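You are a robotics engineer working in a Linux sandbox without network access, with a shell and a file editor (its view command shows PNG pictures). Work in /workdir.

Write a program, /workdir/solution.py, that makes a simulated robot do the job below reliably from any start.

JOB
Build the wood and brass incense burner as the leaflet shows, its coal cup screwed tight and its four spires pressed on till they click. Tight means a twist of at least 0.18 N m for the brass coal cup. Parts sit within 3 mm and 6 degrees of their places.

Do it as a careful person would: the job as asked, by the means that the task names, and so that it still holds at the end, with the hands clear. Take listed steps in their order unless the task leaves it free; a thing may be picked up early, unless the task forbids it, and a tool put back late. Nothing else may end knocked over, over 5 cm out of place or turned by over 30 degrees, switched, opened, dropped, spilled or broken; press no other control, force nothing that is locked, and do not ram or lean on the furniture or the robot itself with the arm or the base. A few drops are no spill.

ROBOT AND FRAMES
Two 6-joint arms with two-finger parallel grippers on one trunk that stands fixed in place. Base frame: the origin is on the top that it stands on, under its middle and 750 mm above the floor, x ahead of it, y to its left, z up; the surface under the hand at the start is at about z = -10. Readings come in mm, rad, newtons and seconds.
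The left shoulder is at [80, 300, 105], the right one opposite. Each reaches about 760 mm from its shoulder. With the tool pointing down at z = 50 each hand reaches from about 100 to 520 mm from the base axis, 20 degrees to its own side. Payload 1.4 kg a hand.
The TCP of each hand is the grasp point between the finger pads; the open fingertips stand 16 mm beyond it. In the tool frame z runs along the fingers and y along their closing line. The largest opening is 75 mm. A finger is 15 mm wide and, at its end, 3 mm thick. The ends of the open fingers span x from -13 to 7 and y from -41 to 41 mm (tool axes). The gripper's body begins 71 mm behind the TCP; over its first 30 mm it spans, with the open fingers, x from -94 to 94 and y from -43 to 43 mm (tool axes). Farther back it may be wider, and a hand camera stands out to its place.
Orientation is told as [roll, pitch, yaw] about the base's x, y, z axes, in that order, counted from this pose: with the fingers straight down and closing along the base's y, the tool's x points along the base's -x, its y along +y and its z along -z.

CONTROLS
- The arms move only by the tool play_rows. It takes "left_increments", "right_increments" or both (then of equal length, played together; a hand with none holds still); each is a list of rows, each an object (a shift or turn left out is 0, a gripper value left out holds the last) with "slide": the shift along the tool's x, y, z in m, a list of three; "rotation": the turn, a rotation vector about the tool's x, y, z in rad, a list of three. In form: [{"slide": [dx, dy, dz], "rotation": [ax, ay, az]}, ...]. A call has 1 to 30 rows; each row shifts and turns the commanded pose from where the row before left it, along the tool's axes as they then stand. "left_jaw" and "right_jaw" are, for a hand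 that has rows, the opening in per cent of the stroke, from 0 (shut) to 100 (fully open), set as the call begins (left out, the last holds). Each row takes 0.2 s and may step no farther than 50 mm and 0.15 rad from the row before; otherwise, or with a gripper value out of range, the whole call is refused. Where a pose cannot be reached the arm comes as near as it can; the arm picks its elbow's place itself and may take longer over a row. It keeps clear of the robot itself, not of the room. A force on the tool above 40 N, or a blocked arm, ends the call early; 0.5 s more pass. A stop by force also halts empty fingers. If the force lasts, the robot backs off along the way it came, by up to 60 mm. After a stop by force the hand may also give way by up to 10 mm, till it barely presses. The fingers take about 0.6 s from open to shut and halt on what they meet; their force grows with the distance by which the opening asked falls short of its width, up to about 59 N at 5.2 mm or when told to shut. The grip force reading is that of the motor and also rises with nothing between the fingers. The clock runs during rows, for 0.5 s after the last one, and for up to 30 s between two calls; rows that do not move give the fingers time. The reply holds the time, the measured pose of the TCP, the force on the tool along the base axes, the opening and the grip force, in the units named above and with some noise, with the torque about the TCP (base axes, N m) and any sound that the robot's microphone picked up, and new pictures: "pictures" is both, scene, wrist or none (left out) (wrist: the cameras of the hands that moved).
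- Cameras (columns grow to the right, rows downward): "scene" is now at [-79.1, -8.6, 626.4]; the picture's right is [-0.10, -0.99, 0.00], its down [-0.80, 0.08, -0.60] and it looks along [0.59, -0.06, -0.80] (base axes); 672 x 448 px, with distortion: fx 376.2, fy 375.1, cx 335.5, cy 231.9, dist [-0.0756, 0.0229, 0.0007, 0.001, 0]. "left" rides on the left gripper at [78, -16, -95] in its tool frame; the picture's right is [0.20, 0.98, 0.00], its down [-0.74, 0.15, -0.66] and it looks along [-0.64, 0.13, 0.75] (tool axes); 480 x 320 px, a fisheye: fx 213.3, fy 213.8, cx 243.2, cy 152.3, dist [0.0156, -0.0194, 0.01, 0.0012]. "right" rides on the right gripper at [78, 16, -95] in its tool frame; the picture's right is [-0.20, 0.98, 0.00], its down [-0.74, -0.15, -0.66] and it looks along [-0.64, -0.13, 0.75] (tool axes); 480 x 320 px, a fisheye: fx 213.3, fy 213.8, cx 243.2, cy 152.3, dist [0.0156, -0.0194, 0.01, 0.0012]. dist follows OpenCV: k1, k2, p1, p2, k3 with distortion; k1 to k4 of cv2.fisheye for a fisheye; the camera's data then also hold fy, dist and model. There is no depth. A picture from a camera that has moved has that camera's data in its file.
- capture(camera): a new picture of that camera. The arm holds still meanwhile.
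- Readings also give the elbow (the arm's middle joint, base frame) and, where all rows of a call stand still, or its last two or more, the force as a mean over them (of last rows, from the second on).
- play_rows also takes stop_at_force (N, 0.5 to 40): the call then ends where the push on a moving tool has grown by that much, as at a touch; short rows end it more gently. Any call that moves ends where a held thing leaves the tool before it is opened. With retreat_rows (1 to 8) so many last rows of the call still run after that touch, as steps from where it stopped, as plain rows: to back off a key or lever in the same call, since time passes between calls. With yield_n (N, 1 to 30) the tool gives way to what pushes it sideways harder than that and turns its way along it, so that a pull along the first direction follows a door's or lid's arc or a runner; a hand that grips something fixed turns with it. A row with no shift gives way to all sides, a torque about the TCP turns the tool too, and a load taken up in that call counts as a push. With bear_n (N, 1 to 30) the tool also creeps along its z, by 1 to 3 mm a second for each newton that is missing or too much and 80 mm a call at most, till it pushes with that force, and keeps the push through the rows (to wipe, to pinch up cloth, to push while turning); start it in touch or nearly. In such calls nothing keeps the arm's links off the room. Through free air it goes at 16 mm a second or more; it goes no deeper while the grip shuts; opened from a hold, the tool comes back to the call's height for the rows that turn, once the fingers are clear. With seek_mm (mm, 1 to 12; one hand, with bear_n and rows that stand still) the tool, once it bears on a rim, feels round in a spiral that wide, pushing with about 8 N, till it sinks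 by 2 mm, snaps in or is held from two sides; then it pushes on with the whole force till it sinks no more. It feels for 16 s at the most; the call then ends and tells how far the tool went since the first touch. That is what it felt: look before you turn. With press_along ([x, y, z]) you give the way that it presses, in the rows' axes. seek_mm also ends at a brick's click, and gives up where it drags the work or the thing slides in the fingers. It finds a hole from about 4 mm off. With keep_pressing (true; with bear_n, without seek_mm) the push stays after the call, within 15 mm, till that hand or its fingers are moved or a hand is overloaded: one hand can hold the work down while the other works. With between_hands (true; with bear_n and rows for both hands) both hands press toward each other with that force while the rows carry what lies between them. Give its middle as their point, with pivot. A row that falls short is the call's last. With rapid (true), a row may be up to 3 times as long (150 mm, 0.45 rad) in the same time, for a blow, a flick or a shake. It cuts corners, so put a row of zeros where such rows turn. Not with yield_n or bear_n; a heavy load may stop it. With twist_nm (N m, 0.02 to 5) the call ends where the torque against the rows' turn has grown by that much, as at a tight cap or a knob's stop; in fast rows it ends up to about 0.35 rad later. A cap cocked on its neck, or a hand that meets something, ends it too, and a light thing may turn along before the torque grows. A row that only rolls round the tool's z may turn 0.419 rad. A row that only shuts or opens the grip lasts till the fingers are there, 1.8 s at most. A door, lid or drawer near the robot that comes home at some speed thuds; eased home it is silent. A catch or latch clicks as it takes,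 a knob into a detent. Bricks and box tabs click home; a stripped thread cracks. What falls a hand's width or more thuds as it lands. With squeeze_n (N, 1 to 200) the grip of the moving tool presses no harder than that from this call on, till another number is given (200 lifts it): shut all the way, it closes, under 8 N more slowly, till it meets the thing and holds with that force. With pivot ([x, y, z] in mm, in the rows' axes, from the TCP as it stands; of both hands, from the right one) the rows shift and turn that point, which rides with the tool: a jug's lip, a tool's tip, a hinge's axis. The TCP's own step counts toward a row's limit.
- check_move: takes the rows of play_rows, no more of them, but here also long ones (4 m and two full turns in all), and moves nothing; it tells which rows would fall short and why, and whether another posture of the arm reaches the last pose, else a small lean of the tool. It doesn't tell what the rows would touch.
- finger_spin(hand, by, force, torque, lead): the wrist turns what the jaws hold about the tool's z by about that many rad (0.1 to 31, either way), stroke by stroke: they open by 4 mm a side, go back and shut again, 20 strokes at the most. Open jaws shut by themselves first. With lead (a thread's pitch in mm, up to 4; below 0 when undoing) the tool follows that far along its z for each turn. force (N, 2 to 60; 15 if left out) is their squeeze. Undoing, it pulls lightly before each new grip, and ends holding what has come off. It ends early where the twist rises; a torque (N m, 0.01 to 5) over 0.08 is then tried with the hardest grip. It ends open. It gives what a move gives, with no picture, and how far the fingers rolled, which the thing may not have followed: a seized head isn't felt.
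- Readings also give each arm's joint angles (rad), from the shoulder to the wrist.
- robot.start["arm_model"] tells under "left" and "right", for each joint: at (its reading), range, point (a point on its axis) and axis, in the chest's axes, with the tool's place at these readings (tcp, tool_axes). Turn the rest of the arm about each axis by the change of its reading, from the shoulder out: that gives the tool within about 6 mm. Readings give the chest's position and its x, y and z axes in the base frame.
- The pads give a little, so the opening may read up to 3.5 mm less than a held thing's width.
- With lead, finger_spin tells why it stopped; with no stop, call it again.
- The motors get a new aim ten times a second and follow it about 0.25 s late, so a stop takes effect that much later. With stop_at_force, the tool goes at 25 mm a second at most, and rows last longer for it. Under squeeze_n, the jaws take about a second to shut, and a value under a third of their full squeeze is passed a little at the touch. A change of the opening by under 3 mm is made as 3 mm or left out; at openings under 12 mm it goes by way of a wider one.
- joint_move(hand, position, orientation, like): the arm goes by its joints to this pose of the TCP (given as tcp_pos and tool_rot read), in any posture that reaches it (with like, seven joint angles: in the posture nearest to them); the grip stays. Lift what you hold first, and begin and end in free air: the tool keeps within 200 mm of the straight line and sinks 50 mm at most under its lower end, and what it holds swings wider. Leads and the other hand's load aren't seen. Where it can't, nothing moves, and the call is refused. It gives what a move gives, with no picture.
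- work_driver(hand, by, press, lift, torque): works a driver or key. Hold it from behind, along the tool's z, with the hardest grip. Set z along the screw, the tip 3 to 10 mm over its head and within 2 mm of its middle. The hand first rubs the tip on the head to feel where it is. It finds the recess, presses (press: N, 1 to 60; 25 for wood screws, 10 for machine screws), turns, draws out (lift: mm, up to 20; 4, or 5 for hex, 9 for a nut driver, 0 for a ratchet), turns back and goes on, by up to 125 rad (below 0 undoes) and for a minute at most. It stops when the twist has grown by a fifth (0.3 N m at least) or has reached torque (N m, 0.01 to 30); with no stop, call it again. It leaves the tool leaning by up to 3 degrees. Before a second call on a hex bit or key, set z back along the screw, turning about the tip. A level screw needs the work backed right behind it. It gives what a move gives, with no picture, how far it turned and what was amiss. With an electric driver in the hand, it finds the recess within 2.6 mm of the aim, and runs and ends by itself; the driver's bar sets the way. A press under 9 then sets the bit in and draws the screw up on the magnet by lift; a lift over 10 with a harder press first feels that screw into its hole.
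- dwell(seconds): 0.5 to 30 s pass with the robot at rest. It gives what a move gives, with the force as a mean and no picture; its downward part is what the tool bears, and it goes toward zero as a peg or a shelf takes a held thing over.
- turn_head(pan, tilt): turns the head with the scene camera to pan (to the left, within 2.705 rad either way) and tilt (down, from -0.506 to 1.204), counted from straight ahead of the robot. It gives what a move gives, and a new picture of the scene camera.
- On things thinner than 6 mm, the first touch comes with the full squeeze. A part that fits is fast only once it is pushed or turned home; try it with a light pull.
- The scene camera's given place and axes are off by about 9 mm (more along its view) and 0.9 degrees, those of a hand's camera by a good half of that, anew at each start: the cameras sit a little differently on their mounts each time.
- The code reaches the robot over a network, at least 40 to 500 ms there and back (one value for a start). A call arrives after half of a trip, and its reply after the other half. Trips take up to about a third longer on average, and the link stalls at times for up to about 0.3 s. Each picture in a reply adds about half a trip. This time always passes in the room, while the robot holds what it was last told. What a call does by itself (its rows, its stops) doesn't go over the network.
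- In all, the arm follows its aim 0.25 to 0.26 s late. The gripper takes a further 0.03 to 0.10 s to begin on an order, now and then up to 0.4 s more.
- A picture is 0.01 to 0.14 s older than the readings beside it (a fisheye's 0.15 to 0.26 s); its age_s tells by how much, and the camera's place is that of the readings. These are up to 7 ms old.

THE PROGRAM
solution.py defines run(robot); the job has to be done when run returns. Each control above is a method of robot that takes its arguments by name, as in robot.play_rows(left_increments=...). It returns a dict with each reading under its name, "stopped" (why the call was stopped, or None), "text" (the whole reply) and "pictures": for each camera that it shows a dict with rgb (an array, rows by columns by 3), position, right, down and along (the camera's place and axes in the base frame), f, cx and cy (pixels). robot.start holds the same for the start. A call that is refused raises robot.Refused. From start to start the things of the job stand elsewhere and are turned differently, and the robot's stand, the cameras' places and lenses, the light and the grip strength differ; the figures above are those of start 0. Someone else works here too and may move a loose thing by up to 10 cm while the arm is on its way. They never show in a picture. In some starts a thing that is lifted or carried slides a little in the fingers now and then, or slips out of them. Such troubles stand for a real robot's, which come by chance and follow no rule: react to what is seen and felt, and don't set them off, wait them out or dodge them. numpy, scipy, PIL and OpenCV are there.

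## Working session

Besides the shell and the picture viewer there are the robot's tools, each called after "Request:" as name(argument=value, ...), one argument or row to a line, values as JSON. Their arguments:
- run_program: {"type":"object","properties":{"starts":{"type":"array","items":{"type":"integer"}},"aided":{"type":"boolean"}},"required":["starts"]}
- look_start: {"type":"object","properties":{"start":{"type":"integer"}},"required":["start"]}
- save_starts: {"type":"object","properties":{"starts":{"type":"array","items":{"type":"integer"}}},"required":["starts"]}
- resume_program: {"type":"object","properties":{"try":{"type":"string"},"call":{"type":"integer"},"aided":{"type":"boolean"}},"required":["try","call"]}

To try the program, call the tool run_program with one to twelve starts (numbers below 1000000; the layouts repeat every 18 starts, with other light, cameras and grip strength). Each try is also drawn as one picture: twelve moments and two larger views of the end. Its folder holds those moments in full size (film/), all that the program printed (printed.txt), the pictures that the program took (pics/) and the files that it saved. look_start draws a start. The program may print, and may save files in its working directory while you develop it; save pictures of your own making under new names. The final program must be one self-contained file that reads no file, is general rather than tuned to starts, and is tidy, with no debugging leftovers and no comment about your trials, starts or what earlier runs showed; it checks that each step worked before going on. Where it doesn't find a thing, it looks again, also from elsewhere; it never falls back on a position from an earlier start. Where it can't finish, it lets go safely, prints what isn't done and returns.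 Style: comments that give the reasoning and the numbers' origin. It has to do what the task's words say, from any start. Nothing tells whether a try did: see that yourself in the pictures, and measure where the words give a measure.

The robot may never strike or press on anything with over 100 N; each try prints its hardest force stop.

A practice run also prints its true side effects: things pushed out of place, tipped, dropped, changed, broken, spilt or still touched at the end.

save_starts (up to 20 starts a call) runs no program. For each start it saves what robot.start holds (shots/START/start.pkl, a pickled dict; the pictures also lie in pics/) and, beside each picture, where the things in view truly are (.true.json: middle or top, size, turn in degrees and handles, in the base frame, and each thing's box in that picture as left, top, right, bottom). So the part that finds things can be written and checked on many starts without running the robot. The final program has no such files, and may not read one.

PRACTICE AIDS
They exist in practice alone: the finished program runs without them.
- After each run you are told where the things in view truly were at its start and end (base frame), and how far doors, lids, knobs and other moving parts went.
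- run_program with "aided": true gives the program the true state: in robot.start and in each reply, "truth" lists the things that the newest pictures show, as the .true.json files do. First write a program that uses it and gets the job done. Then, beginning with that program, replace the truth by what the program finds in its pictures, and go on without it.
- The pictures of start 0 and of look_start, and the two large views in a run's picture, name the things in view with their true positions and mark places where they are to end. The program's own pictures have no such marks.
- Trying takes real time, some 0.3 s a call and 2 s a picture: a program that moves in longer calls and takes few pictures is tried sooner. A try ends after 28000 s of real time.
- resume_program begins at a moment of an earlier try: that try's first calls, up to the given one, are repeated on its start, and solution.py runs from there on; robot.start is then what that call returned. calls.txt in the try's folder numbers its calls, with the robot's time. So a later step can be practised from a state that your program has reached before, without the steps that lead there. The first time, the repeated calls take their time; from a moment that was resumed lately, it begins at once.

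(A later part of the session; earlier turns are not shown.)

```bash
cd /workdir && cat src/l_job.py
```

```text
# --------------------------------------------------------------------------------------
# The job.
# --------------------------------------------------------------------------------------

# Where a part is tried in turn, in mm along and across the camera's view, if it does not go
# in. The fits forgive 1.5 mm or more, and distance is what a picture tells least well.
PECKS = [(0, 0), (0, 0), (2, 0), (-2, 0), (0, 2), (0, -2), (4, 0), (-4, 0)]


class Job(Survey):

    def take(self, way):
        """Close a hand on a thing in the way that was planned, looking as it comes nearer."""
        hand, thing = way.hand, way.thing
        if norm(way.end[:3, 3] - thing.pose[:3, 3]) > 1:
            thing.restate(thing.kind.reversal)
        hold = inverse(thing.pose) @ way.tool
        self.travel(hand, hand.posture(backed(way.tool, 50)), wide(thing.kind, hold))
        for distance in (20, 0, None):
            # Brass may melt into what it mirrors. In a seat, or this near, it is felt for.
            if not any(map(thing.rides_on, self.look(hand, self.around(thing.middle, 110)))) and distance is not None:
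                self.miss(thing)
            tool = thing.pose @ hold
            if (np.isinf(takings(self, hand, thing, hold, tool[None], 0)[0])
                    or norm(motion(way.tool, tool)[3:]) > 35 * DEG):
                raise Mishap(f'the {thing.kind.name} needs another grip')
            if distance is not None:
                hand.nudge(backed(tool, distance), still=1)
        hand.reach(tool, hand.tip(), (1.2, 1.2, 2))
        self.grasp(hand, thing)

    def miss(self, thing):
        """A close look has not shown a thing. From afar, cup and dome may have been mixed up."""
        if thing.kind is CUP and thing.parent is self.table:
            self.all(DOME)[0].lose()
        thing.lose()
        raise Mishap(f'the {thing.kind.name} is not where it was')

    def grasp(self, hand, thing):
        kind = thing.kind
        hand.move(opening=0, still=7)
        if not hand.holds(thing):
            if hand.opening < 5:
                self.miss(thing)
            raise Mishap(f'the fingers closed to {hand.opening} mm on the {kind.name}')
        hand.held, hand.origin = thing, Goal(kind, thing.parent, [thing.local])
        thing.attach(hand.tool)
        # Closing pushes a thing a little; later it may slide or swivel between the pads.
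        pads = inverse(thing.local) @ pose(8 * UP)
        thing.loosen(restated(variances([0.4, 2, 0.4], [2, 0.8, 2]), pads))
        thing.slack = restated(variances([4, 0.4, 4], [1.5, 10, 1.5]), pads)
        if kind is not HEAD:  # the pads bring a round thing's axis midway between them
            self.belief.tie(hand.tool, thing, lambda held: np.array(
                [apply(held, UP * kind.hold)[1] / 0.3, held[1, 2] / (0.7 * DEG)]))

    def lift(self, hand, goal):
        """Raise the held thing straight up, till it is off any peg of its goal."""
        places = (goal.base.sees(hand.held) - goal.seats)[:, :3, 3]
        rise = max([goal.travel + 12 - z for *aside, z in places if norm(aside) < 12], default=25)
        for left in np.arange(rise, 0, -30):
            hand.nudge(shifted(hand.tool.pose, min(left, 30) * UP), step=5, still=1)
        self.check_hold(hand)

    def check_hold(self, hand, others=()):
        """Look at the held thing, and at others with it. Returns those seen."""
        thing = hand.held
        if not hand.holds(thing):
            raise Mishap(f'the {thing.kind.name} has slipped')
        thing.loosen(thing.slack / 400)
        return self.look(hand, [*others, thing])

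    def place(self, hand, goal):
        """Carry the held thing to its best seat and let it down into it. Returns that seat."""
        thing, base = hand.held, goal.base
        costs = puttings(self, hand, thing, inverse(thing.local), goal, 0)
        if np.isinf(costs.min()):
            raise Mishap(f'the {thing.kind.name} cannot reach its place as it is held')
        seat = goal.seats[costs.argmin()]
        others = [other for other in self.around((base.pose @ seat)[:3, 3], 90) if other is not thing]

        def tool(aim, height):
            return base.pose @ shifted(aim, height * UP) @ inverse(thing.local)

        def height():
            return (base.sees(thing) - seat)[2, 3]

        self.travel(hand, hand.posture(tool(seat, goal.travel + 15)))
        # The scene camera adds the distances that the hand's camera cannot tell well.
        seen = self.check_hold(hand, others) + self.look(None, others + [thing])
        foot, = self.all(FOOT)
        if base is not self.table and not any(other.rides_on(foot) for other in seen):
            self.miss(foot)
        hand.reach(tool(seat, goal.travel + 8), hand.tip(), (1.5, 1.5, 2.5))
        self.check_hold(hand, others)
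        # A thing is in once it is nearer to its seat than to the lowest rim that could stop it.
        rim, rims = goal.travel, [goal.travel] + [TENON] * (thing.kind is HEAD)
        sunk = (min(rim, TENON) + THREAD * (thing.kind is CUP)) / 2 + 0.5
        for along, across in PECKS:
            if rim < goal.travel:  # the head is on the rod, and only its turn can be wrong
                aim = spun(seat, (along + across / 2) * 1.5 * DEG)
            else:
                view = seat[:3, 3] - base.sees(hand.camera)[:3, 3]
                aim = shifted(seat, turn(Z, bearing(view)) @ [along, across, 0])
            hand.reach(tool(aim, rim + 4), hand.tip(), (0.6, 0.6, 2))
            self.lower(hand, goal, aim)
            if height() > sunk - 2:
                thing.loosen(thing.slack / 100)  # a knock on its end swivels it
                self.check_hold(hand, others)
            if height() < sunk or base is self.table:
                if thing.kind is PILLAR and base is not self.table:
                    self.straighten(hand, base, seat, others)
                return seat
            # That it stands on a rim tells its height, and so its distance from the camera.
            rim = min(rims, key=lambda level: abs(level - height()))
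            if abs(rim - height()) < 5:
                self.belief.tie(base, thing, lambda held: ((held - seat)[2:3, 3] - rim) / 0.6)
            hand.exert(shifted(hand.tool.pose, 4 * UP), hand.tip(), 0)
        raise Mishap(f'the {thing.kind.name} does not go into its place')

    def lower(self, hand, goal, aim):
        """Let the held thing down till it bears with 3 N, too little to move or tip anything."""
        thing = hand.held
        floor = 1.5 if thing.kind is PILLAR and goal.base is not self.table else -6
        for _ in range(40):
            *aside, height = (goal.base.sees(thing) - aim)[:3, 3]
            if -hand.push()[Z] > 3 or height < floor:
                break
            guided = height < goal.travel - 3  # once it is in, its hole knows best where it belongs
            step = np.clip(height - 4 - TENON * (thing.kind is HEAD), 3, 15) if guided else 2.5
            place = [*np.multiply(aside, 0.6 * guided), height - step]
            hand.nudge(goal.base.pose @ shifted(aim, place) @ inverse(thing.local), step / 3 + 0.3,
                       ease=0.5 * (guided or -hand.push()[Z] > 2))

    def straighten(self, hand, base, seat, others):
        """Stand the held pillar upright. At 1.5 degrees it jams in its socket, and would jump
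        out when let go."""
        pillar = hand.held
        for _ in range(5):
            # With its end known to be in the socket, the picture tells its lean by its top.
            pillar.loosen(pillar.slack / 50)
            hand.linkage.loosen(hand.linkage.slack / 40)
            self.belief.tie(base, pillar, lambda held: (held - seat)[:2, 3] / 0.3)
            self.check_hold(hand, others)
            off = inverse(seat) @ base.sees(pillar)
            if lean(off) < 0.5 * DEG:
                break
            upright = base.pose @ spun(seat, bearing(off[:3, 0])) @ pose(max(off[2, 3], 1.5) * UP)
            hand.reach(upright @ inverse(pillar.local), 5 * UP, (0.4, 0.4, 2.5))

    def release(self, hand, parent):
        """Leave the held thing on what it now stands on. Tells whether it is then seen there."""
        thing, hand.held = hand.held, None
        thing.attach(parent)
        thing.loosen(variances(1, 1.5))
        thing.slack = variances(4, 6) + thing.level(10, 8) * (parent is self.table)
        return self.let_go(hand, thing)

    def let_go(self, hand, thing):
        """Ease off, open the fingers and draw back. Tells whether the thing is then seen."""
        if norm(hand.push()[:3]) > 2.5:
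            hand.exert(hand.tool.pose, hand.tip(), 0.5)
        hand.move(opening=wide(thing.kind, thing.sees(hand.tool)), still=3)
        hand.nudge(backed(hand.tool.pose, 45), still=1)
        near = self.around(thing.middle, 90)
        return thing in self.look(hand, near) or thing in self.look(None, near)

    def screw(self, hand, cup, hold):
        """Turn the cup down its thread, stroke by stroke, till it is tight."""
        head, foot, seat = cup.parent, cup.parent.parent, cup.local
        point, angle, twist = inverse(hold)[:3, 3], 0, 0
        height = np.clip(apply(cup.sees(hand.tool), point)[2], 0, THREAD)

        def tool(angles):
            return spun(head.pose @ seat, angles) @ pose(max(height, 0) * UP) @ hold

        # A stroke goes as far as the arm can well go round the cup, half a turn at most.
        angles = np.arange(-18, 19) * 10 * DEG
        costs = awkwardness(self, hand, [tool(angles), shifted(tool(angles), 8 * UP)], cup, caution=0)
        runs = ndimage.label((costs < max(2.5, costs[18] + 1)) | (angles == 0))[0]
        low, high = angles[runs == runs[18]][[0, -1]]
        high = min(high, low + np.pi)
        for _ in range(int((THREAD / PITCH + 3) * 2 * np.pi / max(high - low, 0.5))):
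            hand.move(opening=0, still=5)
            while angle > low + 5 * DEG:
                step = min((6 if twist > 150 else 22) * DEG, angle - low)
                angle, height = angle - step, height - PITCH * step / (2 * np.pi)
                # The foot stays put against 23 N mm for each newton of its weight and the push.
                hand.exert(tool(angle), point, 14 if twist > 150 else 9)
                twist = max(hand.load[5], 0.9 * twist)  # single readings dip
                if twist > 360:  # friction alone reads up to 120 N mm, and 180 are asked
                    hand.exert(tool(angle + 15 * DEG), point, 8)  # let the wound-up arm relax
                    if height > 1.5:
                        raise Mishap('the coal cup jams before it is down')
                    return
            hand.exert(tool(angle), point, 0)
            hand.move(opening=75, still=1)
            back = np.linspace(angle, high, int((high - angle) / 0.13) + 2)
            hand.move(hand.chain(hand.posture(tool(back)))[-1], still=1)
            foot.loosen(foot.level(1, 1.5))  # the burner creeps a little with each stroke
            if not (self.look(hand, [head, foot]) or self.look(None, [foot, head])):
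                self.miss(foot)
            angle = high
            hand.reach(tool(angle), point, (1.5, 1.5, 2.5))
        raise Mishap('the coal cup does not come tight')

    def press(self, hand, spire, hold):
        """Press the spire down its pin, harder and harder, till it clicks."""
        tool, point = spire.pose @ hold, inverse(hold)[:3, 3]
        for force in range(4, 35, 3):  # push fits take up to about 25 N
            hand.exert(tool, point, force)
            if self.clicked():
                return hand.exert(tool, point, 2)
        raise Mishap('the spire does not click')

    def clicked(self):
        return 'snap' in self.heard or 'click' in self.heard

    def fasten(self, hand, head, seat):
        """Screw or press on the held thing. It is let go whatever happens, for a pull on it
        might lift the whole burner."""
        thing, hand.held, foot = hand.held, None, head.parent
        hold = thing.sees(hand.tool)
        self.seat(thing, head, spun(seat, bearing((inverse(seat) @ head.sees(thing))[:3, 0])))
        try:
            (self.screw if thing.kind is CUP else self.press)(hand, thing, hold)
            thing.fitted = True
        finally:
            thing.fitted |= thing.kind is SPIRE and self.clicked()
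            foot.loosen(foot.level(2, 2.5) if thing.kind is CUP else foot.level(0.5, 0.5))
            self.let_go(hand, thing)

    def pin_for(self, spire, head, pins):
        """Where a spire that stands loosely on a pin is to be pressed on. Upright, it can reach
        any pin, so it leaves its own to the lying ones if they could hardly reach another."""
        pins = sorted(pins, key=lambda pin: norm((head.sees(spire) - pin)[:3, 3]))
        lying = [other for other in self.all(SPIRE) if other.parent is self.table]
        spire.parent = None  # it is out of the way by then
        gains = [min([8] + [direct_way(self, other, Goal(SPIRE, head, [pin])).cost
                            for other in lying]) for pin in pins]
        spire.parent = head
        costs = [direct_way(self, spire, Goal(SPIRE, head, [pin])).cost for pin in pins]
        return pins[np.argmax(gains - 0.3 * np.array(costs) + 1.5 * np.eye(len(pins))[0])]

    def advance(self, kind):
        """Make the next move with the parts of one kind: into a seat, or else to a better spot."""
        (base,), seats = self.all(SEATS[kind][0]), SEATS[kind][1]
        left = [thing for thing in self.all(kind) if not thing.fitted]
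        hand = next((hand for hand in self.hands if hand.held), None)
        left = [hand.held] if hand else [thing for thing in left if thing.parent is base][:1] or left
        seats = self.vacant(left[0], base, seats)
        if kind is PILLAR:  # the far sockets first, while nothing stands before them
            seats = [max(seats, key=lambda seat: norm((base.pose @ seat)[:2, 3]))]
        elif kind is SPIRE and left[0].parent is base:
            seats = [self.pin_for(left[0], base, seats)]
        goal = Goal(kind, base, seats)
        if not hand:
            self.heard = ''
            if kind in (CUP, SPIRE) and self.sits(left[0], base, seats[0], THREAD + 2):
                way = direct_way(self, left[0], goal)
                if not way.hand:
                    raise Mishap(f'no hand can reach the {kind.name}')
                self.take(way)
                return self.fasten(way.hand, base, seats[0])
            if kind not in (CUP, SPIRE) and self.settled(left[0]):
                return
            way = plan(self, left, goal)
            self.take(way)
            hand = way.hand
            self.lift(hand, goal)
            goal = way.goal
        elif self.setbacks % 2 == 0:  # this grip has failed twice, so it is changed
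            goal = self.refuge(hand)
        thing, seat = hand.held, self.place(hand, goal)
        upright = lean(hand.tool.pose) > 120 * DEG  # a level wrist is too soft to press with
        if goal.base is base and (kind is CUP or kind is SPIRE and (upright or self.clicked())):
            return self.fasten(hand, base, seat)
        if not self.release(hand, goal.base) and not (kind is SPIRE and goal.base is base):
            self.miss(thing)
        if goal.base is base and kind is not SPIRE and not self.settled(thing):
            raise Mishap(f'the {kind.name} does not sit right')

    def settled(self, thing):
        """Count a thing that needs no fastening as fitted if it sits in one of its seats."""
        kind, seats = SEATS[thing.kind]
        thing.fitted = any(self.sits(thing, *self.all(kind), seat, 2) for seat in seats)
        return thing.fitted

    def inspect(self):
        """Before the head hides them, make sure that all the pillars are still standing."""
        foot, = self.all(FOOT)
        burner = [thing for thing in self.stock if thing.rides_on(foot)]
        seen = self.look(self.hover(foot.middle + 60 * UP, None), burner) + self.look(None, burner)
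        for thing in [foot] + self.all(PILLAR):
            if thing not in seen:
                self.miss(thing)

    def sits(self, thing, base, seat, height):
        """Whether a thing is in a seat, with some margin to the 3 mm and 6 degrees allowed."""
        off = inverse(seat) @ base.sees(thing)
        return (thing.parent is base and norm(off[:2, 3]) < 2.5 and off[2, 3] < height
                and lean(off) < 4.5 * DEG)

    def refuge(self, hand):
        """Where to set the held thing down: back in the seat it came from, or on the table."""
        thing, goals = hand.held, [hand.origin]
        spots = list(free_spots(self, thing))
        if spots:
            goals.insert(hand.origin.base is not self.table, Goal(thing.kind, self.table, spots))
        return min(goals, key=lambda goal: np.isinf(
            puttings(self, hand, thing, inverse(thing.local), goal, 0).min()))

    def disengage(self):
        """After a mishap, get the hands free of whatever they are at."""
        for hand in self.hands:
            thing = hand.held
            if thing and hand.holds(thing):
                kind, seats = SEATS[thing.kind]
                self.lift(hand, Goal(thing.kind, self.all(kind)[0], seats))
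            elif not hand.parked():
                if thing:
                    thing.lose()
                hand.held = None
                hand.play(opening=hand.opening + 18, still=5)  # what has fallen comes to rest
                if self.clearance(hand, hand.linkage.angles, hand.opening) < 15:
                    hand.nudge(backed(hand.tool.pose, 40), still=1)

    def build(self):
        self.take_stock()
        for kind in SEATS:
            parts = self.all(kind)
            for _ in range(8 + 5 * len(parts)):  # moves, with room for detours and setbacks
                done = sum(thing.fitted for thing in parts)
                try:
                    for thing in self.stock:  # the later parts too, so as not to run into them
                        if thing.kind in SEATS or thing.kind is FOOT:
                            self.find(thing)
                    self.advance(kind)
                    if kind is PILLAR and all(thing.fitted for thing in parts):
                        self.inspect()
                except Mishap as mishap:
                    print(f'Taking it up anew: {mishap}.')
                    self.setbacks += 1
                    with contextlib.suppress(Mishap):
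                        self.disengage()
                if sum(thing.fitted for thing in parts) > done:
                    self.setbacks = 0
                if all(thing.fitted for thing in parts):
                    break
            else:
                raise Failure(f'the {kind.name} cannot be fitted')

    def withdraw(self):
        """Set down what is still held, and take the hands away."""
        for hand in self.hands:
            with contextlib.suppress(Mishap):
                if hand.held:
                    goal = self.refuge(hand)
                    self.place(hand, goal)
                    self.release(hand, goal.base)
            with contextlib.suppress(Mishap):
                self.park(hand)


def run(robot):
    job = Job(robot)
    try:
        job.build()
        print('The incense burner is built.')
    except Failure as failure:
        left = [thing.kind.name for kind in SEATS for thing in job.all(kind) if not thing.fitted]
        print(f'Giving up: {failure}. Not fitted: {", ".join(left)}.')
    job.withdraw()
```

```bash
cd /workdir && cat src/e_arm.py src/f_belief.py
```

```text
# --------------------------------------------------------------------------------------
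# The arms: their kinematics, and the calls that move them.
# --------------------------------------------------------------------------------------

# From robot.start["arm_model"]: each joint's axis, its angle at zero, and the next link.
JOINTS = [(Z, 0, (20, 0, 0)), (Y, 0, (0, 0, 264)), (Y, -np.pi / 2, (245, 0, 60)),
          (Y, -np.pi / 2, (0, 0, -74)), (X, 0, (0, 0, 0)), (Z, 0, (-44, 0, -166.3))]
# The joints' ranges. The elbow is straight at 0.24, where the arm would lose its way.
LOWEST = np.array([-2.58, -1.535, 0.42, -1.535, -1.535, -2.059])
HIGHEST = np.array([2.58, 2.059, 3.054, 1.535, 1.535, 2.059])
# N mm for each radian that a joint is held off its command, as pressing on the table shows.
STIFFNESS = np.array([78, 78, 78, 10, 10, 10]) * 1e3
ROW_UNITS = np.repeat([1000, 1], 3)


def room(postures):
    """How far postures are from the nearest end of a joint."""
    return np.minimum(postures - LOWEST, HIGHEST - postures).min(-1)


class Mishap(Exception):
    """A step did not go as it should, and has to be taken up anew."""


class Failure(Exception):
    """The job cannot be finished."""


class Arm:
    """One arm in the terms of its motors' readings."""

    def __init__(self, link, name, side):
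        self.link, self.name, self.side = link, name, side
        self.base = np.array([60.0, 300.0 * side, 105.0])
        self.hear(link.reply)
        self.command = self.read  # rows add up on the commanded pose, which no reading tells
        self.adrift = True  # so it is only roughly known at first, and after a stop
        self.balked = []  # the postures in which it has stopped short

    def hear(self, reply):
        axes = Rotation.from_euler('xyz', reply[self.name + '_tool_rot']).as_matrix() @ DOWN
        self.read = pose(reply[self.name + '_tcp_pos'], axes)
        self.load = np.r_[reply[self.name + '_wrist_force'],
                          1e3 * np.array(reply[self.name + '_wrist_torque'])]
        self.opening = reply[self.name + '_grip_width']

    def chain(self, angles):
        """The poses of the six links, each at its joint, and of the tool."""
        angles = np.asarray(angles, float)
        place, axes, frames = self.base, np.eye(3), []
        for number, (axis, zero, link) in enumerate(JOINTS):
            axes = axes @ turn(axis, angles[..., number] + zero)
            frames.append(pose(place, axes))
            place = place + axes @ np.array(link, float)
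        return frames + [pose(place, axes @ DOWN)]

    def solve(self, tool):
        """The joint angles, elbow up. Out of reach, the elbow comes out straight."""
        axes = tool[..., :3, :3] @ DOWN
        wrist = tool[..., :3, 3] - axes @ np.array(JOINTS[5][2]) - self.base
        first = bearing(wrist)
        rest = turn(Z, -first) @ axes
        pitch = np.arctan2(rest[..., 0, 2], rest[..., 2, 2])
        out = norm(wrist[..., :2]) - JOINTS[0][2][0] - JOINTS[3][2][2] * np.sin(pitch)
        high = wrist[..., 2] - JOINTS[3][2][2] * np.cos(pitch)
        upper, fore = norm(JOINTS[1][2]), norm(JOINTS[2][2])
        bend = np.arccos(np.clip((out ** 2 + high ** 2 - upper ** 2 - fore ** 2)
                                 / (2 * upper * fore), -1, 1))
        shoulder = np.arctan2(out, high) - np.arctan2(fore * np.sin(bend),
                                                      upper + fore * np.cos(bend))
        elbow = bend + np.arcsin(JOINTS[2][2][2] / fore)
        return np.stack([first, shoulder, elbow, pitch + np.pi - shoulder - elbow,
                         -np.arcsin(np.clip(rest[..., 1, 2], -1, 1)),
                         np.arctan2(rest[..., 1, 0], rest[..., 1, 1])], -1)

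    def jacobian(self, angles):
        """The tool's shift and turn along the base axes (rows) for each joint (columns)."""
        *links, tool = self.chain(angles)
        axes = np.array([link[:3, joint[0]] for link, joint in zip(links, JOINTS)])
        return np.c_[np.cross(axes, tool[:3, 3] - np.array(links)[:, :3, 3]), axes].T

    def lag(self):
        return self.solve(self.command) - self.solve(self.read)

    def give(self, point=(0, 0, 0), angles=None):
        """The joints' lag (rows) for each force and torque that a point of the tool exerts."""
        angles = self.solve(self.read) if angles is None else angles
        shift = adjoint(pose(-self.chain(angles)[-1][:3, :3] @ point))
        return (shift @ self.jacobian(angles) / STIFFNESS).T

    def recall(self):
        """After a call that ended early, the load tells where the command has been left."""
        self.command = self.chain(self.solve(self.read) - self.give() @ self.load)[-1]
        self.adrift = True

    def anchor(self):
        """In free air, a joint_move to the commanded pose makes sure of it again. That control
        falls short near the joints' ends."""
        if room(self.solve(self.command)) > 0.15:
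            angles = Rotation.from_matrix(self.command[:3, :3] @ DOWN).as_euler('xyz')
            with contextlib.suppress(Mishap):
                self.link.call('joint_move', hand=self.name, position=self.command[:3, 3].tolist(),
                               orientation=angles.tolist(),
                               like=self.link.reply[self.name + '_joint angles'])
                self.adrift = False

    def play(self, poses=(), opening=None, still=0, **options):
        """Command these poses, one a row. Returns why the arm stopped short, or None."""
        poses = [*poses] + [self.command, *poses][-1:] * still
        if opening is not None:
            options[self.name + '_jaw'] = float(np.clip(opening / 0.75, 0, 100))
        for first in range(0, len(poses), 30):
            rows = options[self.name + '_increments'] = []
            command = self.command
            for aim in poses[first:first + 30]:
                # The robot takes four decimals; the next row makes up for the rounding.
                step = (motion(command, aim) / ROW_UNITS).round(4)
                rows.append({'slide': step[:3].tolist(), 'rotation': step[3:].tolist()})
                command = nudged(command, step * ROW_UNITS)
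            reply = self.link.call('play_rows', **options)
            self.command = command
            trouble = reply['stopped'] or next(
                (reply[key] for key in reply if 'out of reach' in key), None)
            if trouble:
                self.balked.append(self.solve(self.read))
                self.recall()
                if 'now the measured one' in trouble:
                    self.command, self.adrift = self.read, False
                return str(trouble)
        return None

    def move(self, poses=(), **options):
        trouble = self.play(poses, **options)
        if trouble:
            raise Mishap(f'the {self.name} arm stopped: {trouble}')

    def line(self, end, step=25, angle=0.1):
        """Poses along a straight way from the commanded pose, at most a step apart."""
        way = motion(self.command, end)
        count = int(max(norm(way[:3]) / step, norm(way[3:]) / angle)) + 1
        return [between(self.command, end, (i + 1) / count) for i in range(count)]

    def sweep(self, postures, step=40, angle=0.13):
        """Poses through joint postures, easing off at each so that the soft arm does not swing."""
        poses, start = [], self.solve(self.command)
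        for end in postures:
            for count in itertools.count(1):
                shares = (1 - np.cos(np.linspace(0, np.pi, count + 1))) / 2
                way = self.chain(start + shares[:, None] * (end - start))[-1]
                steps = inverse(way[:-1]) @ way[1:]
                if norm(steps[:, :3, 3]).max() < step and norm(rotvec(steps[:, :3, :3])).max() < angle:
                    break
            poses, start = poses + list(way[1:]), end
        return poses


# --------------------------------------------------------------------------------------
# What is where. Arms and cameras are off by far more than the fits allow, so one Kalman
# filter estimates their errors together with the poses of all things.
# --------------------------------------------------------------------------------------

def variances(shifts, degrees):
    """The covariance of a small motion, from its standard deviations."""
    return np.diag(np.r_[np.ones(3) * shifts, np.ones(3) * degrees * DEG] ** 2)


def restated(spread, frame):
    """The covariance of a pose's small motion, restated for that of its parent."""
    return adjoint(frame) @ spread @ adjoint(frame).T


class Belief:
    """The joint covariance of the errors of all frames."""

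    def __init__(self):
        self.frames, self.cov = [], np.zeros((0, 0))

    def add(self, frame, spread):
        self.frames.append(frame)
        self.cov = np.pad(self.cov, (0, len(spread)))
        frame.slot = slice(len(self.cov) - len(spread), len(self.cov))
        self.cov[frame.slot, frame.slot] = spread

    def slopes(self, a, b):
        """The small motion of frame b, as seen from a, that each error gives."""
        return adjoint(inverse(b.pose)) @ (b.slopes() - a.slopes())

    def spread(self, a, b):
        slopes = self.slopes(a, b)
        return slopes @ self.cov @ slopes.T

    def chain(self, a, b):
        """The frames whose errors change the pose of b as seen from a."""
        slopes = self.slopes(a, b)
        return {frame for frame in self.frames if abs(slopes[:, frame.slot]).max() > 1e-6}

    def slack(self, frames):
        """What mishaps to these frames would add to the covariance."""
        return block_diag(*[frame.slack * (frame in frames) for frame in self.frames])

    def learn(self, a, b, found, after, noise):
        """Take in a fit of b's pose seen from a, which narrowed spread + noise down to after."""
        illusion = np.zeros(6)  # the share of the surprise that is put down to the fit itself
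        for _ in range(3):  # the slopes change a little as the frames move
            slopes = self.slopes(a, b)
            before = slopes @ self.cov @ slopes.T + noise
            gain = self.cov @ slopes.T @ inverse(before)
            surprise = motion(nudged(a.sees(b), illusion), found)
            illusion += noise @ inverse(before) @ surprise
            for frame in self.frames:
                frame.correct(gain[frame.slot] @ surprise)
        self.cov -= gain @ (before - after) @ gain.T
        self.cov = (self.cov + self.cov.T) / 2

    def tie(self, a, b, misses):
        """Take in that misses(b's pose seen from a), in standard deviations, are about zero."""
        values = np.array([misses(nudged(a.sees(b), step)) for step in 1e-5 * np.eye(7, 6)])
        slopes = (values[:6] - values[6]).T / 1e-5 @ self.slopes(a, b)
        gain = self.cov @ slopes.T @ inverse(slopes @ self.cov @ slopes.T + np.eye(len(slopes)))
        for frame in self.frames:
            frame.correct(-gain[frame.slot] @ values[6])
        self.cov -= gain @ slopes @ self.cov


class Frame:
    """An uncertain pose that rides on its parent, if it has one.

    Its slack is the covariance of a mishap that may have moved it unnoticed."""

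    def __init__(self, belief, parent, local, spread):
        self.belief, self.parent, self.local, self.slack = belief, parent, local, 0 * spread
        belief.add(self, spread)

    @property
    def pose(self):
        return self.parent.pose @ self.local if self.parent else self.local

    def rides_on(self, other):
        return self is other or bool(self.parent) and self.parent.rides_on(other)

    def sees(self, other):
        return inverse(self.pose) @ other.pose

    def own_slopes(self):
        return adjoint(self.pose)

    def slopes(self):
        """Its small motion about the base's origin for each error of the belief."""
        slopes = self.parent.slopes() if self.parent else np.zeros((6, len(self.belief.cov)))
        slopes[:, self.slot] = self.own_slopes()
        return slopes

    def correct(self, error):
        self.local = nudged(self.local, error)

    def loosen(self, spread):
        self.belief.cov[self.slot, self.slot] += spread

    def put(self, parent, local, spread):
        """Forget where it was."""
        self.parent, self.local = parent, local
        self.belief.cov[self.slot] = self.belief.cov[:, self.slot] = 0
        self.loosen(spread)

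    def attach(self, parent):
        """From now on it rides on another frame, with all the doubt that lies between them."""
        change = np.eye(len(self.belief.cov))
        change[self.slot] = self.belief.slopes(parent, self)
        self.belief.cov = change @ self.belief.cov @ change.T
        self.parent, self.local = parent, parent.sees(self)


class Linkage(Frame):
    """An arm's end on its stand. Each joint is off its reading by a fixed offset, by a sag
    that grows with the lever of the hand's weight, and by play that changes as it moves."""

    OFFSET = np.array([1.5, 1.5, 1.5, 2.5, 2.5, 2.5]) * DEG
    SAG = np.array([0.01, 0.6, 0.6, 1.0, 1.0, 0.01]) * DEG  # for 300 mm of lever
    PLAY = np.array([0.12, 0.12, 0.12, 0.22, 0.22, 0.22]) * DEG

    def __init__(self, belief, arm):
        self.arm, self.errors = arm, np.zeros((3, 6))
        self.angles = arm.solve(arm.read)
        stand = Frame(belief, None, pose(arm.base), variances(4, [1, 1, 0.01]))
        spread = np.diag(np.r_[self.OFFSET, self.SAG, self.PLAY] ** 2)
        super().__init__(belief, stand, shifted(arm.read, -arm.base), spread)
        self.slack = np.diag(np.r_[2 * self.PLAY, np.zeros(6), 2 * self.PLAY] ** 2)

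    def levers(self, angles):
        *links, tool = self.arm.chain(angles)
        weight = apply(tool, [-44, 0, -120])  # the gripper's motor
        return np.stack([np.cross(link[..., :3, joint[0]], weight - link[..., :3, 3])[..., 2]
                         for link, joint in zip(links, JOINTS)], -1) / 300

    def bend(self, angles):
        """What the joints truly stand at, beyond these readings."""
        offset, sag, play = self.errors
        return offset + sag * self.levers(angles) + play

    def own_slopes(self):
        joints = (adjoint(self.parent.pose @ pose(self.local[:3, 3]))
                  @ self.arm.jacobian(self.angles + self.bend(self.angles)))
        return np.hstack([joints, joints * self.levers(self.angles), joints])

    def correct(self, error):
        self.errors += error.reshape(3, 6)
        self.local = shifted(self.arm.chain(self.angles + self.bend(self.angles))[-1], -self.arm.base)

    def follow(self):
        """Take in the arm's new reading. The farther it went, the less is known of its play."""
        angles = self.arm.solve(self.arm.read)
        kept = np.exp(-norm(angles - self.angles) / 0.25)
        self.angles, cov = angles, self.belief.cov
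        play = slice(self.slot.stop - 6, self.slot.stop)
        cov[play] *= kept
        cov[:, play] *= kept
        cov[play, play] += np.diag((1 - kept ** 2) * self.PLAY ** 2)
        self.errors[2] *= kept
        self.correct(np.zeros(18))


class Thing(Frame):
    """A thing of some kind. It has no parent as long as its place is not known."""

    def __init__(self, belief, kind):
        super().__init__(belief, None, pose(), variances(1, 1))
        self.kind, self.fitted = kind, False

    @property
    def known(self):
        return self.parent.known if isinstance(self.parent, Thing) else bool(self.parent)

    @property
    def middle(self):
        return apply(self.pose, self.kind.body.middle)

    def level(self, shift, degrees, unevenness=0.01):
        """The covariance of its sliding and turning on a level face."""
        return restated(variances([shift, shift, unevenness], [unevenness, unevenness, degrees]),
                        inverse(self.pose) @ pose(self.middle))

    def lose(self):
        """Its place is no longer known. The last one is kept, to begin the search with."""
        self.parent, self.local, self.fitted = None, self.pose, False

    def restate(self, change):
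        """Take it to lie another way round, with the same doubts about its place."""
        slopes = np.eye(len(self.belief.cov))
        slopes[self.slot, self.slot] = adjoint(inverse(change))
        self.belief.cov = slopes @ self.belief.cov @ slopes.T
        self.local, self.slack = self.local @ change, restated(self.slack, inverse(change))
```

```bash
cd /workdir && cat dev/mk.sh dev/rs.sh dev/sm.sh dev/lg.sh dev/wrap.py dev/tplan.py dev/tp.sh
```

```text
#!/bin/bash
cd /workdir; cat src/*.py dev/wrap.py $1 > solution.py; python3 -m py_compile solution.py
#!/bin/bash
# rs.sh run call: build solution.py for resuming
cd /workdir; d=$(basename runs/$1*); cat src/*.py dev/wrap.py $3 | sed "s#runs/CK#runs/$d/ck_$2.pkl#" > solution.py; python3 -m py_compile solution.py; ls runs/$d/ck_$2.pkl
#!/bin/bash
# summary of runs: sm.sh 026
cd /workdir
for d in runs/$1*; do echo "== $d"; python3 - $d <<'PY'
import sys,re
o=[]
for l in open(sys.argv[1]+'/log.txt'):
    w=l.split()+["",""]
    if w[2]=='plan': o.append(f'|{w[0]} {w[3][:3]}{w[3][5:]} {w[4][0]}{w[5][:3]}'+('' if w[6]=='None' else 'T'))
    elif w[2]=='grasp': o.append(f't{float(w[6]):.0f}')
    elif w[2]=='lowered': o.append('h'+re.findall(r'-?[\d.]+',l.split('off')[1])[2])
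    elif w[2] in('MISHAP','FAILURE'): o.append(f'\n  **{w[0]} '+' '.join(w[3:])[:110]+'**')
    elif w[2]=='!!': o.append('!'+re.sub(r"[{}']|heard': ",'',' '.join(w[3:]))[:25])
    elif w[2]=='upright?': o.append('u'+re.search(r'\] ([\d.]+) sd',l)[1][:3]+'/'+''.join(re.findall(r', (\d+)',l.split('true')[1])))
    elif w[2]=='hover': o.append('H')
    elif w[2]=='END': o.append(l.strip())
print(*o)
PY
done
#!/bin/bash
# short log: lg.sh run from to
cd /workdir; awk -v a=${2:-0} -v b=${3:-99999} '$1>=a && $1<=b' runs/$1*/log.txt | grep -v -E "${4:-^[0-9]+ [0-9]+s (n|x|reach|left|right) }" | cut -c1-${5:-190}
# ---------------- development wrapper
import pickle,traceback,os,sys,time
np.set_printoptions(precision=1,suppress=True,linewidth=250)
NAMES={'incense burner foot':(FOOT,75.3),'turned pillar':(PILLAR,43),'red middle spindle':(SPINDLE,32),'incense burner head':(HEAD,28.2),'pierced brass dome':(DOME,25),'brass coal cup':(CUP,27),'brass corner spire':(SPIRE,16.5),'pillar holder':(HOLDER,10),'leaflet':(LEAFLET,132.5),'tin of brass polish':(TIN,14)}
def truepose(t): return pose(t['centre'],turn(Z,t['yaw']*DEG)@turn(Y,t['tilt']*DEG))@pose([0,0,-NAMES[t['name']][1]])
class D: n=0;t=0;pic=None;np_=0;job=None;im=None;line='';depth=0;rec=[]
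def flush():
    if D.im is not None:
        os.makedirs('ov',exist_ok=True);im=np.ascontiguousarray(D.im[::-1,::-1]) if D.fish else D.im
        cv2.imwrite(f'ov_{D.np_:03d}.jpg',im,[1,88]);D.im=None
    if D.line: print(D.line,file=open('log.txt','a'));D.line=''
def say(*a):
    flush();print(f'{D.n} {D.t:.0f}s',*[' '.join(str(round(x,2) if isinstance(x,float) else x).split()) for x in a],file=open('log.txt','a'))
D.T={};D.mis=0
def watch(T):
    T=T['things'] if isinstance(T,dict) else T;o=[]
    for t in T:
        if t['name'] not in NAMES: continue
        c=np.array(t['centre']);L=D.T.setdefault(t['name'],[]);k=NAMES[t['name']][0]
        if D.job and any(h.held and h.held.kind is k and norm(h.held.middle-c)<30 for h in D.job.hands): continue
        sq=k in(FOOT,HEAD,HOLDER,LEAFLET)
        if not any(norm(c-u['centre'])<3 and abs(t['tilt']-u['tilt'])<3 and(not sq or abs(t['yaw']-u['yaw'])<4) for u in(L if k in(PILLAR,SPIRE) else L[-1:])):
            if L and D.n>16: o.append(f"{k.name.split()[-1][:4]}({c[0]:.0f},{c[1]:.0f},{c[2]:.0f} y{t['yaw']:.0f} t{t['tilt']})")
            L.append(t)
    if o: say('TRUE',*o)
class Spy:
    def __init__(s,robot): s.r=robot;s.start=robot.start;s.Refused=robot.Refused;D.rec.append(('start',{},robot.start))
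    def __getattr__(s,name):
        def f(**kw):
            r=getattr(s.r,name)(**kw);D.n+=1;D.t=r.get('time_s',D.t);D.rec.append((name,kw,r))
            odd={k:r[k] for k in r if r[k] is not None and('reach' in k or 'sound' in k or k=='stopped' or k not in s.start and 'mean' not in k and 'allow' not in k and k not in('taken','truth','stops so far'))}
            if odd: say('  !!',odd)
            if r.get('truth'): watch(r['truth']);D.last=r['truth']
            for cam,p in r.get('pictures',{}).items():
                flush();D.np_+=1;D.fish=cam!='scene';D.line=f'{D.n} {D.t:.0f}s   pic{D.np_} {cam[0]}:'
                D.im=cv2.resize((255*(p['rgb'][...,::-1]/255.)**.7).astype(np.uint8),None,fx=2,fy=2,interpolation=cv2.INTER_CUBIC)
            return r
        return f
def hook(cls,name,before=None,after=None):
    if not hasattr(cls,name): return
    old=getattr(cls,name)
    def new(*a,**k):
        c=before(*a,**k) if before else None
        r=old(*a,**k)
        if after: after(c,r,*a,**k)
        return r
    setattr(cls,name,new)
def nm(t): return t.kind.name.split()[-1][:5]+(str(D.job.all(t.kind).index(t)) if t.kind in(PILLAR,SPIRE) else '')
def a_see(c,r,w,view,cam,th,*a,**k):
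    F=cam.sees(th);o=Outline(view,[(th.kind.shape,F)]+w.scene(cam,[th]));q=o.quality(F) if o.plain.sum() else 0
    D.fits[-1].update(result=r,end=F);m=th.kind.body.middle;d=apply(F,m)-apply(c[0],m);al=d@unit(apply(F,m))
    if r is not None: D.line+=f" {nm(th)}{'+' if r else '?' if r is None else '-'}{q*100:.0f}"+(f"({np.sqrt(max(0,d@d-al*al)):.1f},{al:.1f})" if r else '')
    if D.im is not None:
        for p in o.project(F)[0]:
            x,y=np.round(p*2+.5).astype(int);D.im[y,x]=(0,255,0) if r else (255,0,255)
D.fits=[]
def b_see(w,view,cam,th,*a,**k):
    sh={id(k.shape):i for i,k in enumerate(KINDS)};sh.update({id(fingers(h.opening)):float(h.opening) for h in w.hands})
    D.fits.append(dict(pic=D.np_,n=D.n,kind=KINDS.index(th.kind),held=any(h.held is th for h in w.hands),start=cam.sees(th),spread=w.belief.spread(cam,th),slack=w.belief.slopes(cam,th)@w.belief.slack(w.belief.chain(cam,th)-view.confirmed)@w.belief.slopes(cam,th).T,table=th.parent is w.table,fitted=th.fitted,
        scene=[(sh.get(id(s)) if id(s) in sh else (s.bodies[0].middles,s.bodies[0].radii),f) for s,f in w.scene(cam,[th])]))
    D.loos=False;return cam.sees(th),
hook(World,'see',b_see,a_see)
hook(Frame,'loosen',lambda *a:setattr(D,'loos',True))
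def stat(h,seat=None):
    p=h.push();s=f'push {p[:3]} tz {p[5]:.0f} {h.load[5]:.0f} F {-h.load[:3]} w {h.opening}'
    if seat is not None: m=motion(seat,h.held.pose if h.held else h.tool.pose@inverse(D.hold));s=f'off {m[:3]} {m[3:]/DEG} '+s
    return s
D.seat=None;D.hold=pose()
hook(Hand,'nudge',None,lambda c,r,h,*a,**k:D.seat is not None and say('    n',stat(h,D.seat)))
hook(Hand,'exert',None,lambda c,r,h,*a,**k:D.seat is not None and say('    x',a[2:],stat(h,D.seat)))
hook(Hand,'reach',lambda *a,**k:D.n,lambda c,r,h,tool,point=(0,0,8),*a,**k:say('   reach',D.n-c,apply(tool,point)-apply(h.tool.pose,point),'push',h.push()[:3]))
def sd(w,a,b): return np.sqrt(w.belief.spread(a,b).diagonal())/np.r_[1,1,1,DEG,DEG,DEG]
def b_lower(w,h,goal,seat,*a,**k): D.seat=goal.base.pose@seat;say('  lower',stat(h,D.seat),'sd',sd(w,goal.base,h.held))
hook(Job,'lower',b_lower,lambda c,r,w,h,*a,**k:say('  lowered',r,stat(h,D.seat)))
hook(Job,'let_go',lambda *a,**k:setattr(D,'seat',None))
D.scr=False
hook(Job,'screw',lambda *a:(setattr(D,'seat',None),setattr(D,'scr',True)))
hook(Job,'let_go',lambda *a:setattr(D,'scr',False))
hook(Hand,'exert',None,lambda c,r,h,t,p,f:D.scr and print(f'{f:.0f}:{h.load[5]:.0f},{-h.push()[5]:.0f}',end=' ' if f else '\n',file=open('screw.txt','a')))
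hook(Job,'press',lambda w,h,t,s:(setattr(D,'seat',t.pose),setattr(D,'hold',s)))
hook(Job,'grasp',None,lambda c,r,w,h,t,*a,**k:say('  grasp',h.name,nm(t),'tilt',180-lean(t.local)/DEG,stat(h)))
hook(Job,'sits',None,lambda c,r,w,t,b,s,*a,**k:t.parent is b and norm((inverse(s)@b.sees(t))[:2,3])<20 and say('  sits',nm(t),r,(inverse(s)@b.sees(t))[:3,3],float(lean(b.sees(t))/DEG)))
def b_ch(w,h,*a):
    return D.str
def a_ch(c,r,w,h,*a):
    if c: o=inverse(c[1])@c[0].sees(h.held);say('  upright?',o[:3,3],float(lean(o)/DEG),'sd',sd(w,c[0],h.held),'push',h.push()[:3],'true',[(t['centre'][2],t['tilt']) for t in D.last if 'pillar' in t['name'] and norm(h.held.middle-t['centre'])<25])
D.str=None;D.last=[]
hook(Job,'straighten',lambda w,h,b,s,o:setattr(D,'str',(b,s)),lambda *a:setattr(D,'str',None))
hook(Job,'check_hold',b_ch,a_ch)
hook(Job,'advance',lambda w,k:(say('ADVANCE',k.name),save(w)))
hook(Job,'disengage',lambda w:(setattr(D,'seat',None),say('DISENGAGE'),save(w,'dis')))
hook(Job,'place',lambda w,h,g:say('  place',h.name,nm(h.held),'table' if g.base is w.table else ''))
hook(Search,'adopt',None,lambda c,r,s,t,f:say('  adopt',nm(t),apply(f,t.kind.body.middle),int(lean(f)/DEG),t.known))
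hook(Survey,'hover',lambda w,p,t:say('  hover',p))
_plan=plan
def plan(w,t,g):
    t0=time.time();r=_plan(w,t,g);say('  plan',nm(r.thing),r.hand and r.hand.name,float(r.cost),None if r.goal in(g,None) else r.goal.seats[0,:3,3],time.time()-t0);return r
_mi=Mishap.__init__
def _m(s,*a):
    _mi(s,*a);say('MISHAP',*a);D.mis+=1
    if D.mis==14: raise Failure('dev cap')
_print=print
def print(*a,**k):
    if not str(a[0]).startswith('Taking it'): _print(*a,**k)
Mishap.__init__=_m
KINDS=[k for k,_ in NAMES.values()]
def save(w,at=None):
    fr=w.belief.frames;ix=lambda f:None if f is None else fr.index(f)
    S=dict(at=at,cov=w.belief.cov,frames=[(ix(f.parent),KINDS.index(f.kind) if isinstance(f,Thing) else None,{k:v for k,v in vars(f).items() if k not in('belief','parent','kind','arm')}) for f in fr],
      setbacks=w.setbacks,hands=[(h.command,h.adrift,ix(h.held)) for h in w.hands],n=D.n)
    pickle.dump(S,open(f'ck_{D.n}.pkl','wb'))
def load(w,path):
    S=pickle.load(open(path,'rb'));fr=w.belief.frames
    for f,(p,k,v) in zip(fr,S['frames']): f.parent=None if p is None else fr[p];vars(f).update(v)
    w.belief.cov=S['cov'];w.setbacks=S['setbacks'];D.n=S['n']
    for h,(c,l,t) in zip(w.hands,S['hands']): h.command,h.adrift,h.held=c,l,None if t is None else fr[t]
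    return S['at']
def run(robot):
    now=robot.start;CK='/workdir/runs/CK';t0=time.process_time()
    if now['time_s']>0: robot.start=pickle.load(open(os.path.dirname(CK)+'/start.pkl','rb'))
    pickle.dump(robot.start,open('start.pkl','wb'))
    w=D.job=Job(Spy(robot));w.reply=now
    try:
        for h in w.hands: h.hear(now)
        if now['time_s']>0:
            w.take_stock=lambda:None
            if load(w,CK)=='dis':
                with contextlib.suppress(Mishap): w.disengage()
        try: w.build();print('BUILT')
        except Failure as e: print('FAILURE',e);say('FAILURE',e)
        w.withdraw()
    except Exception as e:
        say(traceback.format_exc());print(traceback.format_exc()[-500:])
    say('END cpu',time.process_time()-t0);pickle.dump(D.rec,open('rec.pkl','wb'));pickle.dump(D.fits,open('fits.pkl','wb'))
    for h in w.hands: say(h.name,h.linkage.errors/DEG,motion(pose(h.base),h.linkage.parent.local)[:3],h.tool.local[:3,3])
exec(open('dev/off.py').read())
np.set_printoptions(precision=0)
def setup(s,rng=None):
    w=Job(Rb(s));T=[]
    for f in sorted(glob.glob(f'shots/{s}/pics/*.true.json')):
        for t in json.load(open(f))['things']:
            if t['name'] in NAMES and not any(norm(np.subtract(t['centre'],u['centre']))<3 for u in T): T.append(t)
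    z=[truepose(t)[2,3] for t in T if t['name']=='incense burner foot'][0];w.table.local=pose([0,0,z])
    for t in T:
        k=NAMES[t['name']][0];th=next(x for x in w.all(k) if not x.parent);th.put(w.table,inverse(w.table.pose)@truepose(t),variances(1,1))
    for p,seat in zip(w.all(PILLAR),HOLDER_SEATS): w.seat(p,w.all(HOLDER)[0],seat)
    def go(h,q):
        h.command=h.read=h.chain(q)[-1];h.linkage.follow()
    for h in w.hands: go(h,PARKED)
    out=w.out=[];w.stats=[]
    def travel(h,goal,opening=None):
        if goal is not PARKED: w.park(w.hands[h is w.hands[0]])
        op=max(h.opening,opening or 0);t0=time.time();way=w.route(h,goal,op);t0=time.time()-t0
        P=np.array([h.command]+h.sweep(way,8,.03));Q=h.solve(P);skin=apply(h.held.local,h.held.kind.skin) if h.held else None
        g=w.clearance(h,Q,op,[h.held],skin);d=np.minimum(norm(P[:,:3,3]-P[0,:3,3]),norm(P[:,:3,3]-P[-1,:3,3]))
        w.stats.append((len(way),t0,g[d>40].min(initial=99),g[d>100].min(initial=99),g.min()-min(g[0],g[-1])));go(h,goal)
    def take(way):
        h,t=way.hand,way.thing;out.append(f"{t.kind.name.split()[-1][:4]}{h.name[0].upper()}{way.cost:.1f}{'T' if way.goal.base is w.table else ''}")
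        if norm(way.end[:3,3]-t.pose[:3,3])>1: t.restate(t.kind.reversal)
        travel(h,h.posture(backed(way.tool,50)),wide(t.kind,inverse(t.pose)@way.tool));go(h,h.posture(way.tool));t.attach(h.tool);h.held=t;h.opening=t.kind.span(inverse(t.local));out[-1]+='e'*int(h.opening!=t.kind.width)
    def lift(h,goal): go(h,h.posture(shifted(h.tool.pose,25*UP)))
    def place(h,goal):
        t=h.held;c=puttings(w,h,t,inverse(t.local),goal,0)
        if np.isinf(c.min()): raise Mishap('put')
        seat=goal.seats[c.argmin()];tool=goal.base.pose@seat@inverse(t.local);travel(h,h.posture(shifted(tool,(goal.travel+15)*UP)));go(h,h.posture(tool));return seat
    def let_go(h,t): h.opening=wide(t.kind,t.sees(h.tool));go(h,h.posture(backed(h.tool.pose,45)));return True
    def screw(h,cup,hold):
        tool=lambda a:spun(cup.pose,a)@hold;angles=np.arange(-18,19)*10*DEG
        costs=awkwardness(w,h,[tool(angles),shifted(tool(angles),8*UP)],cup,caution=0);runs=ndimage.label((costs<max(2.5,costs[18]+1))|(angles==0))[0];out.append(f'({np.ptp(angles[runs==runs[18]])/DEG:.0f})')
    w.travel,w.take,w.lift,w.place,w.let_go,w.screw=travel,take,lift,place,let_go,screw
    w.press=lambda *a:out.append('!');w.take_stock=w.disengage=w.inspect=lambda:None
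    def find(t):
        if not t.known:
            out.append('NO '+t.kind.name);t.put(w.table,next(free_spots(w,t)),variances(1,1))
    w.find=find
    return w
if __name__=='__main__':
  import io
  for s in sys.argv[1:]:
    w=setup(int(s));t0=time.time();b=io.StringIO()
    try:
        with contextlib.redirect_stdout(b): w.build()
    except Failure as e: w.out.append('FAIL '+str(e))
    S=np.array(w.stats);print(s,f'legs {S[:,0].mean():.1f} t {S[:,1].max():.1f} gaps',S[:,2:].min(0),end=' ')
    print(f'{time.time()-t0:.0f}s',w.all(FOOT)[0].middle[:2],*w.out[:40],set(b.getvalue().split('\n'))-{''} or '',flush=True)
cd /workdir; export OMP_NUM_THREADS=1; (python3 dev/tplan.py 0 1 2 3 4 5 6 7 8 > /tmp/a.txt 2>&1 &  python3 dev/tplan.py 9 10 11 12 13 14 15 16 17 > /tmp/b.txt 2>&1; wait); cat /tmp/a.txt /tmp/b.txt | sed -E 's/ (spin|pill|head|dome|cup)[LR][01]\.[0-9]//g; s/spir([LR])/\1/g'
```

```bash
cd /workdir && bash dev/sm.sh 040_start43; bash dev/sm.sh 040_start38; cat dev/off.py; cat dev/ed.py; cat dev/ov.py
```

```text
== runs/040_start43
|37 spi r0.1 t30 h-0.1 H 
  **73 no hand can look there  ** H H H H H H H H H |133 pil2 r0.3 t32 h0.4 u0.2/0 |168 pil1 r0.2 t32 h0.6 u0.3/0 |198 pil3 r0.2 t32 h0.7 u0.2/0 |225 pil0 r0.1 t33 h0.3 u0.4/0 H |262 hea r0.3 t32 h0.9 
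  **298 no hand can bring the coal cup to its place  ** 
  **299 no hand can bring the coal cup to its place  ** 
  **300 no hand can bring the coal cup to its place  ** 
  **301 no hand can bring the coal cup to its place  ** 
  **302 no hand can bring the coal cup to its place  ** 
  **303 no hand can bring the coal cup to its place  ** 
  **304 no hand can bring the coal cup to its place  ** 
  **305 no hand can bring the coal cup to its place  ** 
  **306 no hand can bring the coal cup to its place  ** 
  **307 no hand can bring the coal cup to its place  ** 
  **308 no hand can bring the coal cup to its place  ** 
  **309 no hand can bring the coal cup to its place  ** 
  **310 no hand can bring the coal cup to its place  ** 
  **310 dev cap  ** 312 587s END cpu 92.11
== runs/040_start38
|11 spi l0.6 t50 h-0. |55 pil2 r0.6 t22 h0.9 u0.3/0 |89 pil3 r0.4 t32 h0.7 u0.3/0 |122 pil0 l0.3 t42 h1.5 u0.5/1 u0.1/1 
  **169 the pillar is not where it was  ** |172 pil1 l0.4 t42 h0.2 u0.3/0 |205 pil0 r2.8 t64 h1.2 u0.2/179 H 
  **248 no hand can look there  ** |249 hea r0.2 t32 h0.9 |291 cup r1.2 t38 h7.4 |484 spi1 l1.3 
  **489 the spire is not where it was  ** |493 spi1 l1.5 
  **506 the left hand met something on its way  ** |508 spi1 l1.5 t90 h1.8 t30 !snap   |581 spi2 l1.3 t90 h0.1 t30 !snap   |648 spi3 r1.4 t90 h1.2 t30 !snap   
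  **713 no hand can bring the spire to its place  ** 
  **714 no hand can bring the spire to its place  ** 
  **715 no hand can bring the spire to its place  ** 
  **716 no hand can bring the spire to its place  ** 
  **717 no hand can bring the spire to its place  ** 
  **718 no hand can bring the spire to its place  ** 
  **719 no hand can bring the spire to its place  ** 
  **720 no hand can bring the spire to its place  ** 
  **721 no hand can bring the spire to its place  ** 
  **722 no hand can bring the spire to its place  ** 
  **722 dev cap  ** 724 1157s END cpu 94.88
import sys,glob,pickle,json,time;sys.path.insert(0,'dev')
for f in sorted(glob.glob('src/*.py')): exec(compile(open(f).read(),f,'exec'))
np.set_printoptions(precision=2,suppress=True,linewidth=190)
NAMES={'incense burner foot':(FOOT,75.3),'turned pillar':(PILLAR,43),'red middle spindle':(SPINDLE,32),'incense burner head':(HEAD,28.2),'pierced brass dome':(DOME,25),'brass coal cup':(CUP,27),'brass corner spire':(SPIRE,16.5),'pillar holder':(HOLDER,10),'leaflet':(LEAFLET,132.5),'tin of brass polish':(TIN,14)}
def truepose(t): return pose(t['centre'],turn(Z,t['yaw']*DEG)@turn(Y,t['tilt']*DEG))@pose([0,0,-NAMES[t['name']][1]])
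def truth(s): return [t for t in json.load(open(f'shots/{s}/pics/000_scene.true.json'))['things'] if t['name'] in NAMES]
class Rb:
    def __init__(s,n): s.start=pickle.load(open(f'shots/{n}/start.pkl','rb'))
def sub(f,a,b):
    f=f if '/' in f else __import__('glob').glob(f'/workdir/src/{f}_*.py')[0]
    s=open(f).read();assert s.count(a)==1,(f,a,s.count(a));open(f,'w').write(s.replace(a,b))

def cut(f,a,b,new):
    import glob;s=open(glob.glob(f'src/{f}_*')[0]).read();i=s.index(a);j=s.index(b,i) if b else len(s);sub(f,s[i:j],new)
import sys,glob,cv2;sys.path.insert(0,'dev');from show import grid
d=glob.glob(f'runs/{sys.argv[1]}*')[0];ns=[int(x) for x in sys.argv[2].split(',')]
box=list(map(int,sys.argv[3].split(','))) if len(sys.argv)>3 and sys.argv[3]!='-' else [0,0,1344,896];sc=float(sys.argv[4]) if len(sys.argv)>4 else 1
ims=[]
for n in ns:
    im=cv2.imread(f'{d}/ov_{n:03d}.jpg')[box[1]:box[3],box[0]:box[2]];im=cv2.resize(im,None,fx=sc,fy=sc,interpolation=cv2.INTER_AREA if sc<1 else cv2.INTER_CUBIC);cv2.putText(im,str(n),(4,14),0,.5,(0,255,0),1);ims.append(im)
grid(ims,int(sys.argv[5]) if len(sys.argv)>5 else len(ims))
```

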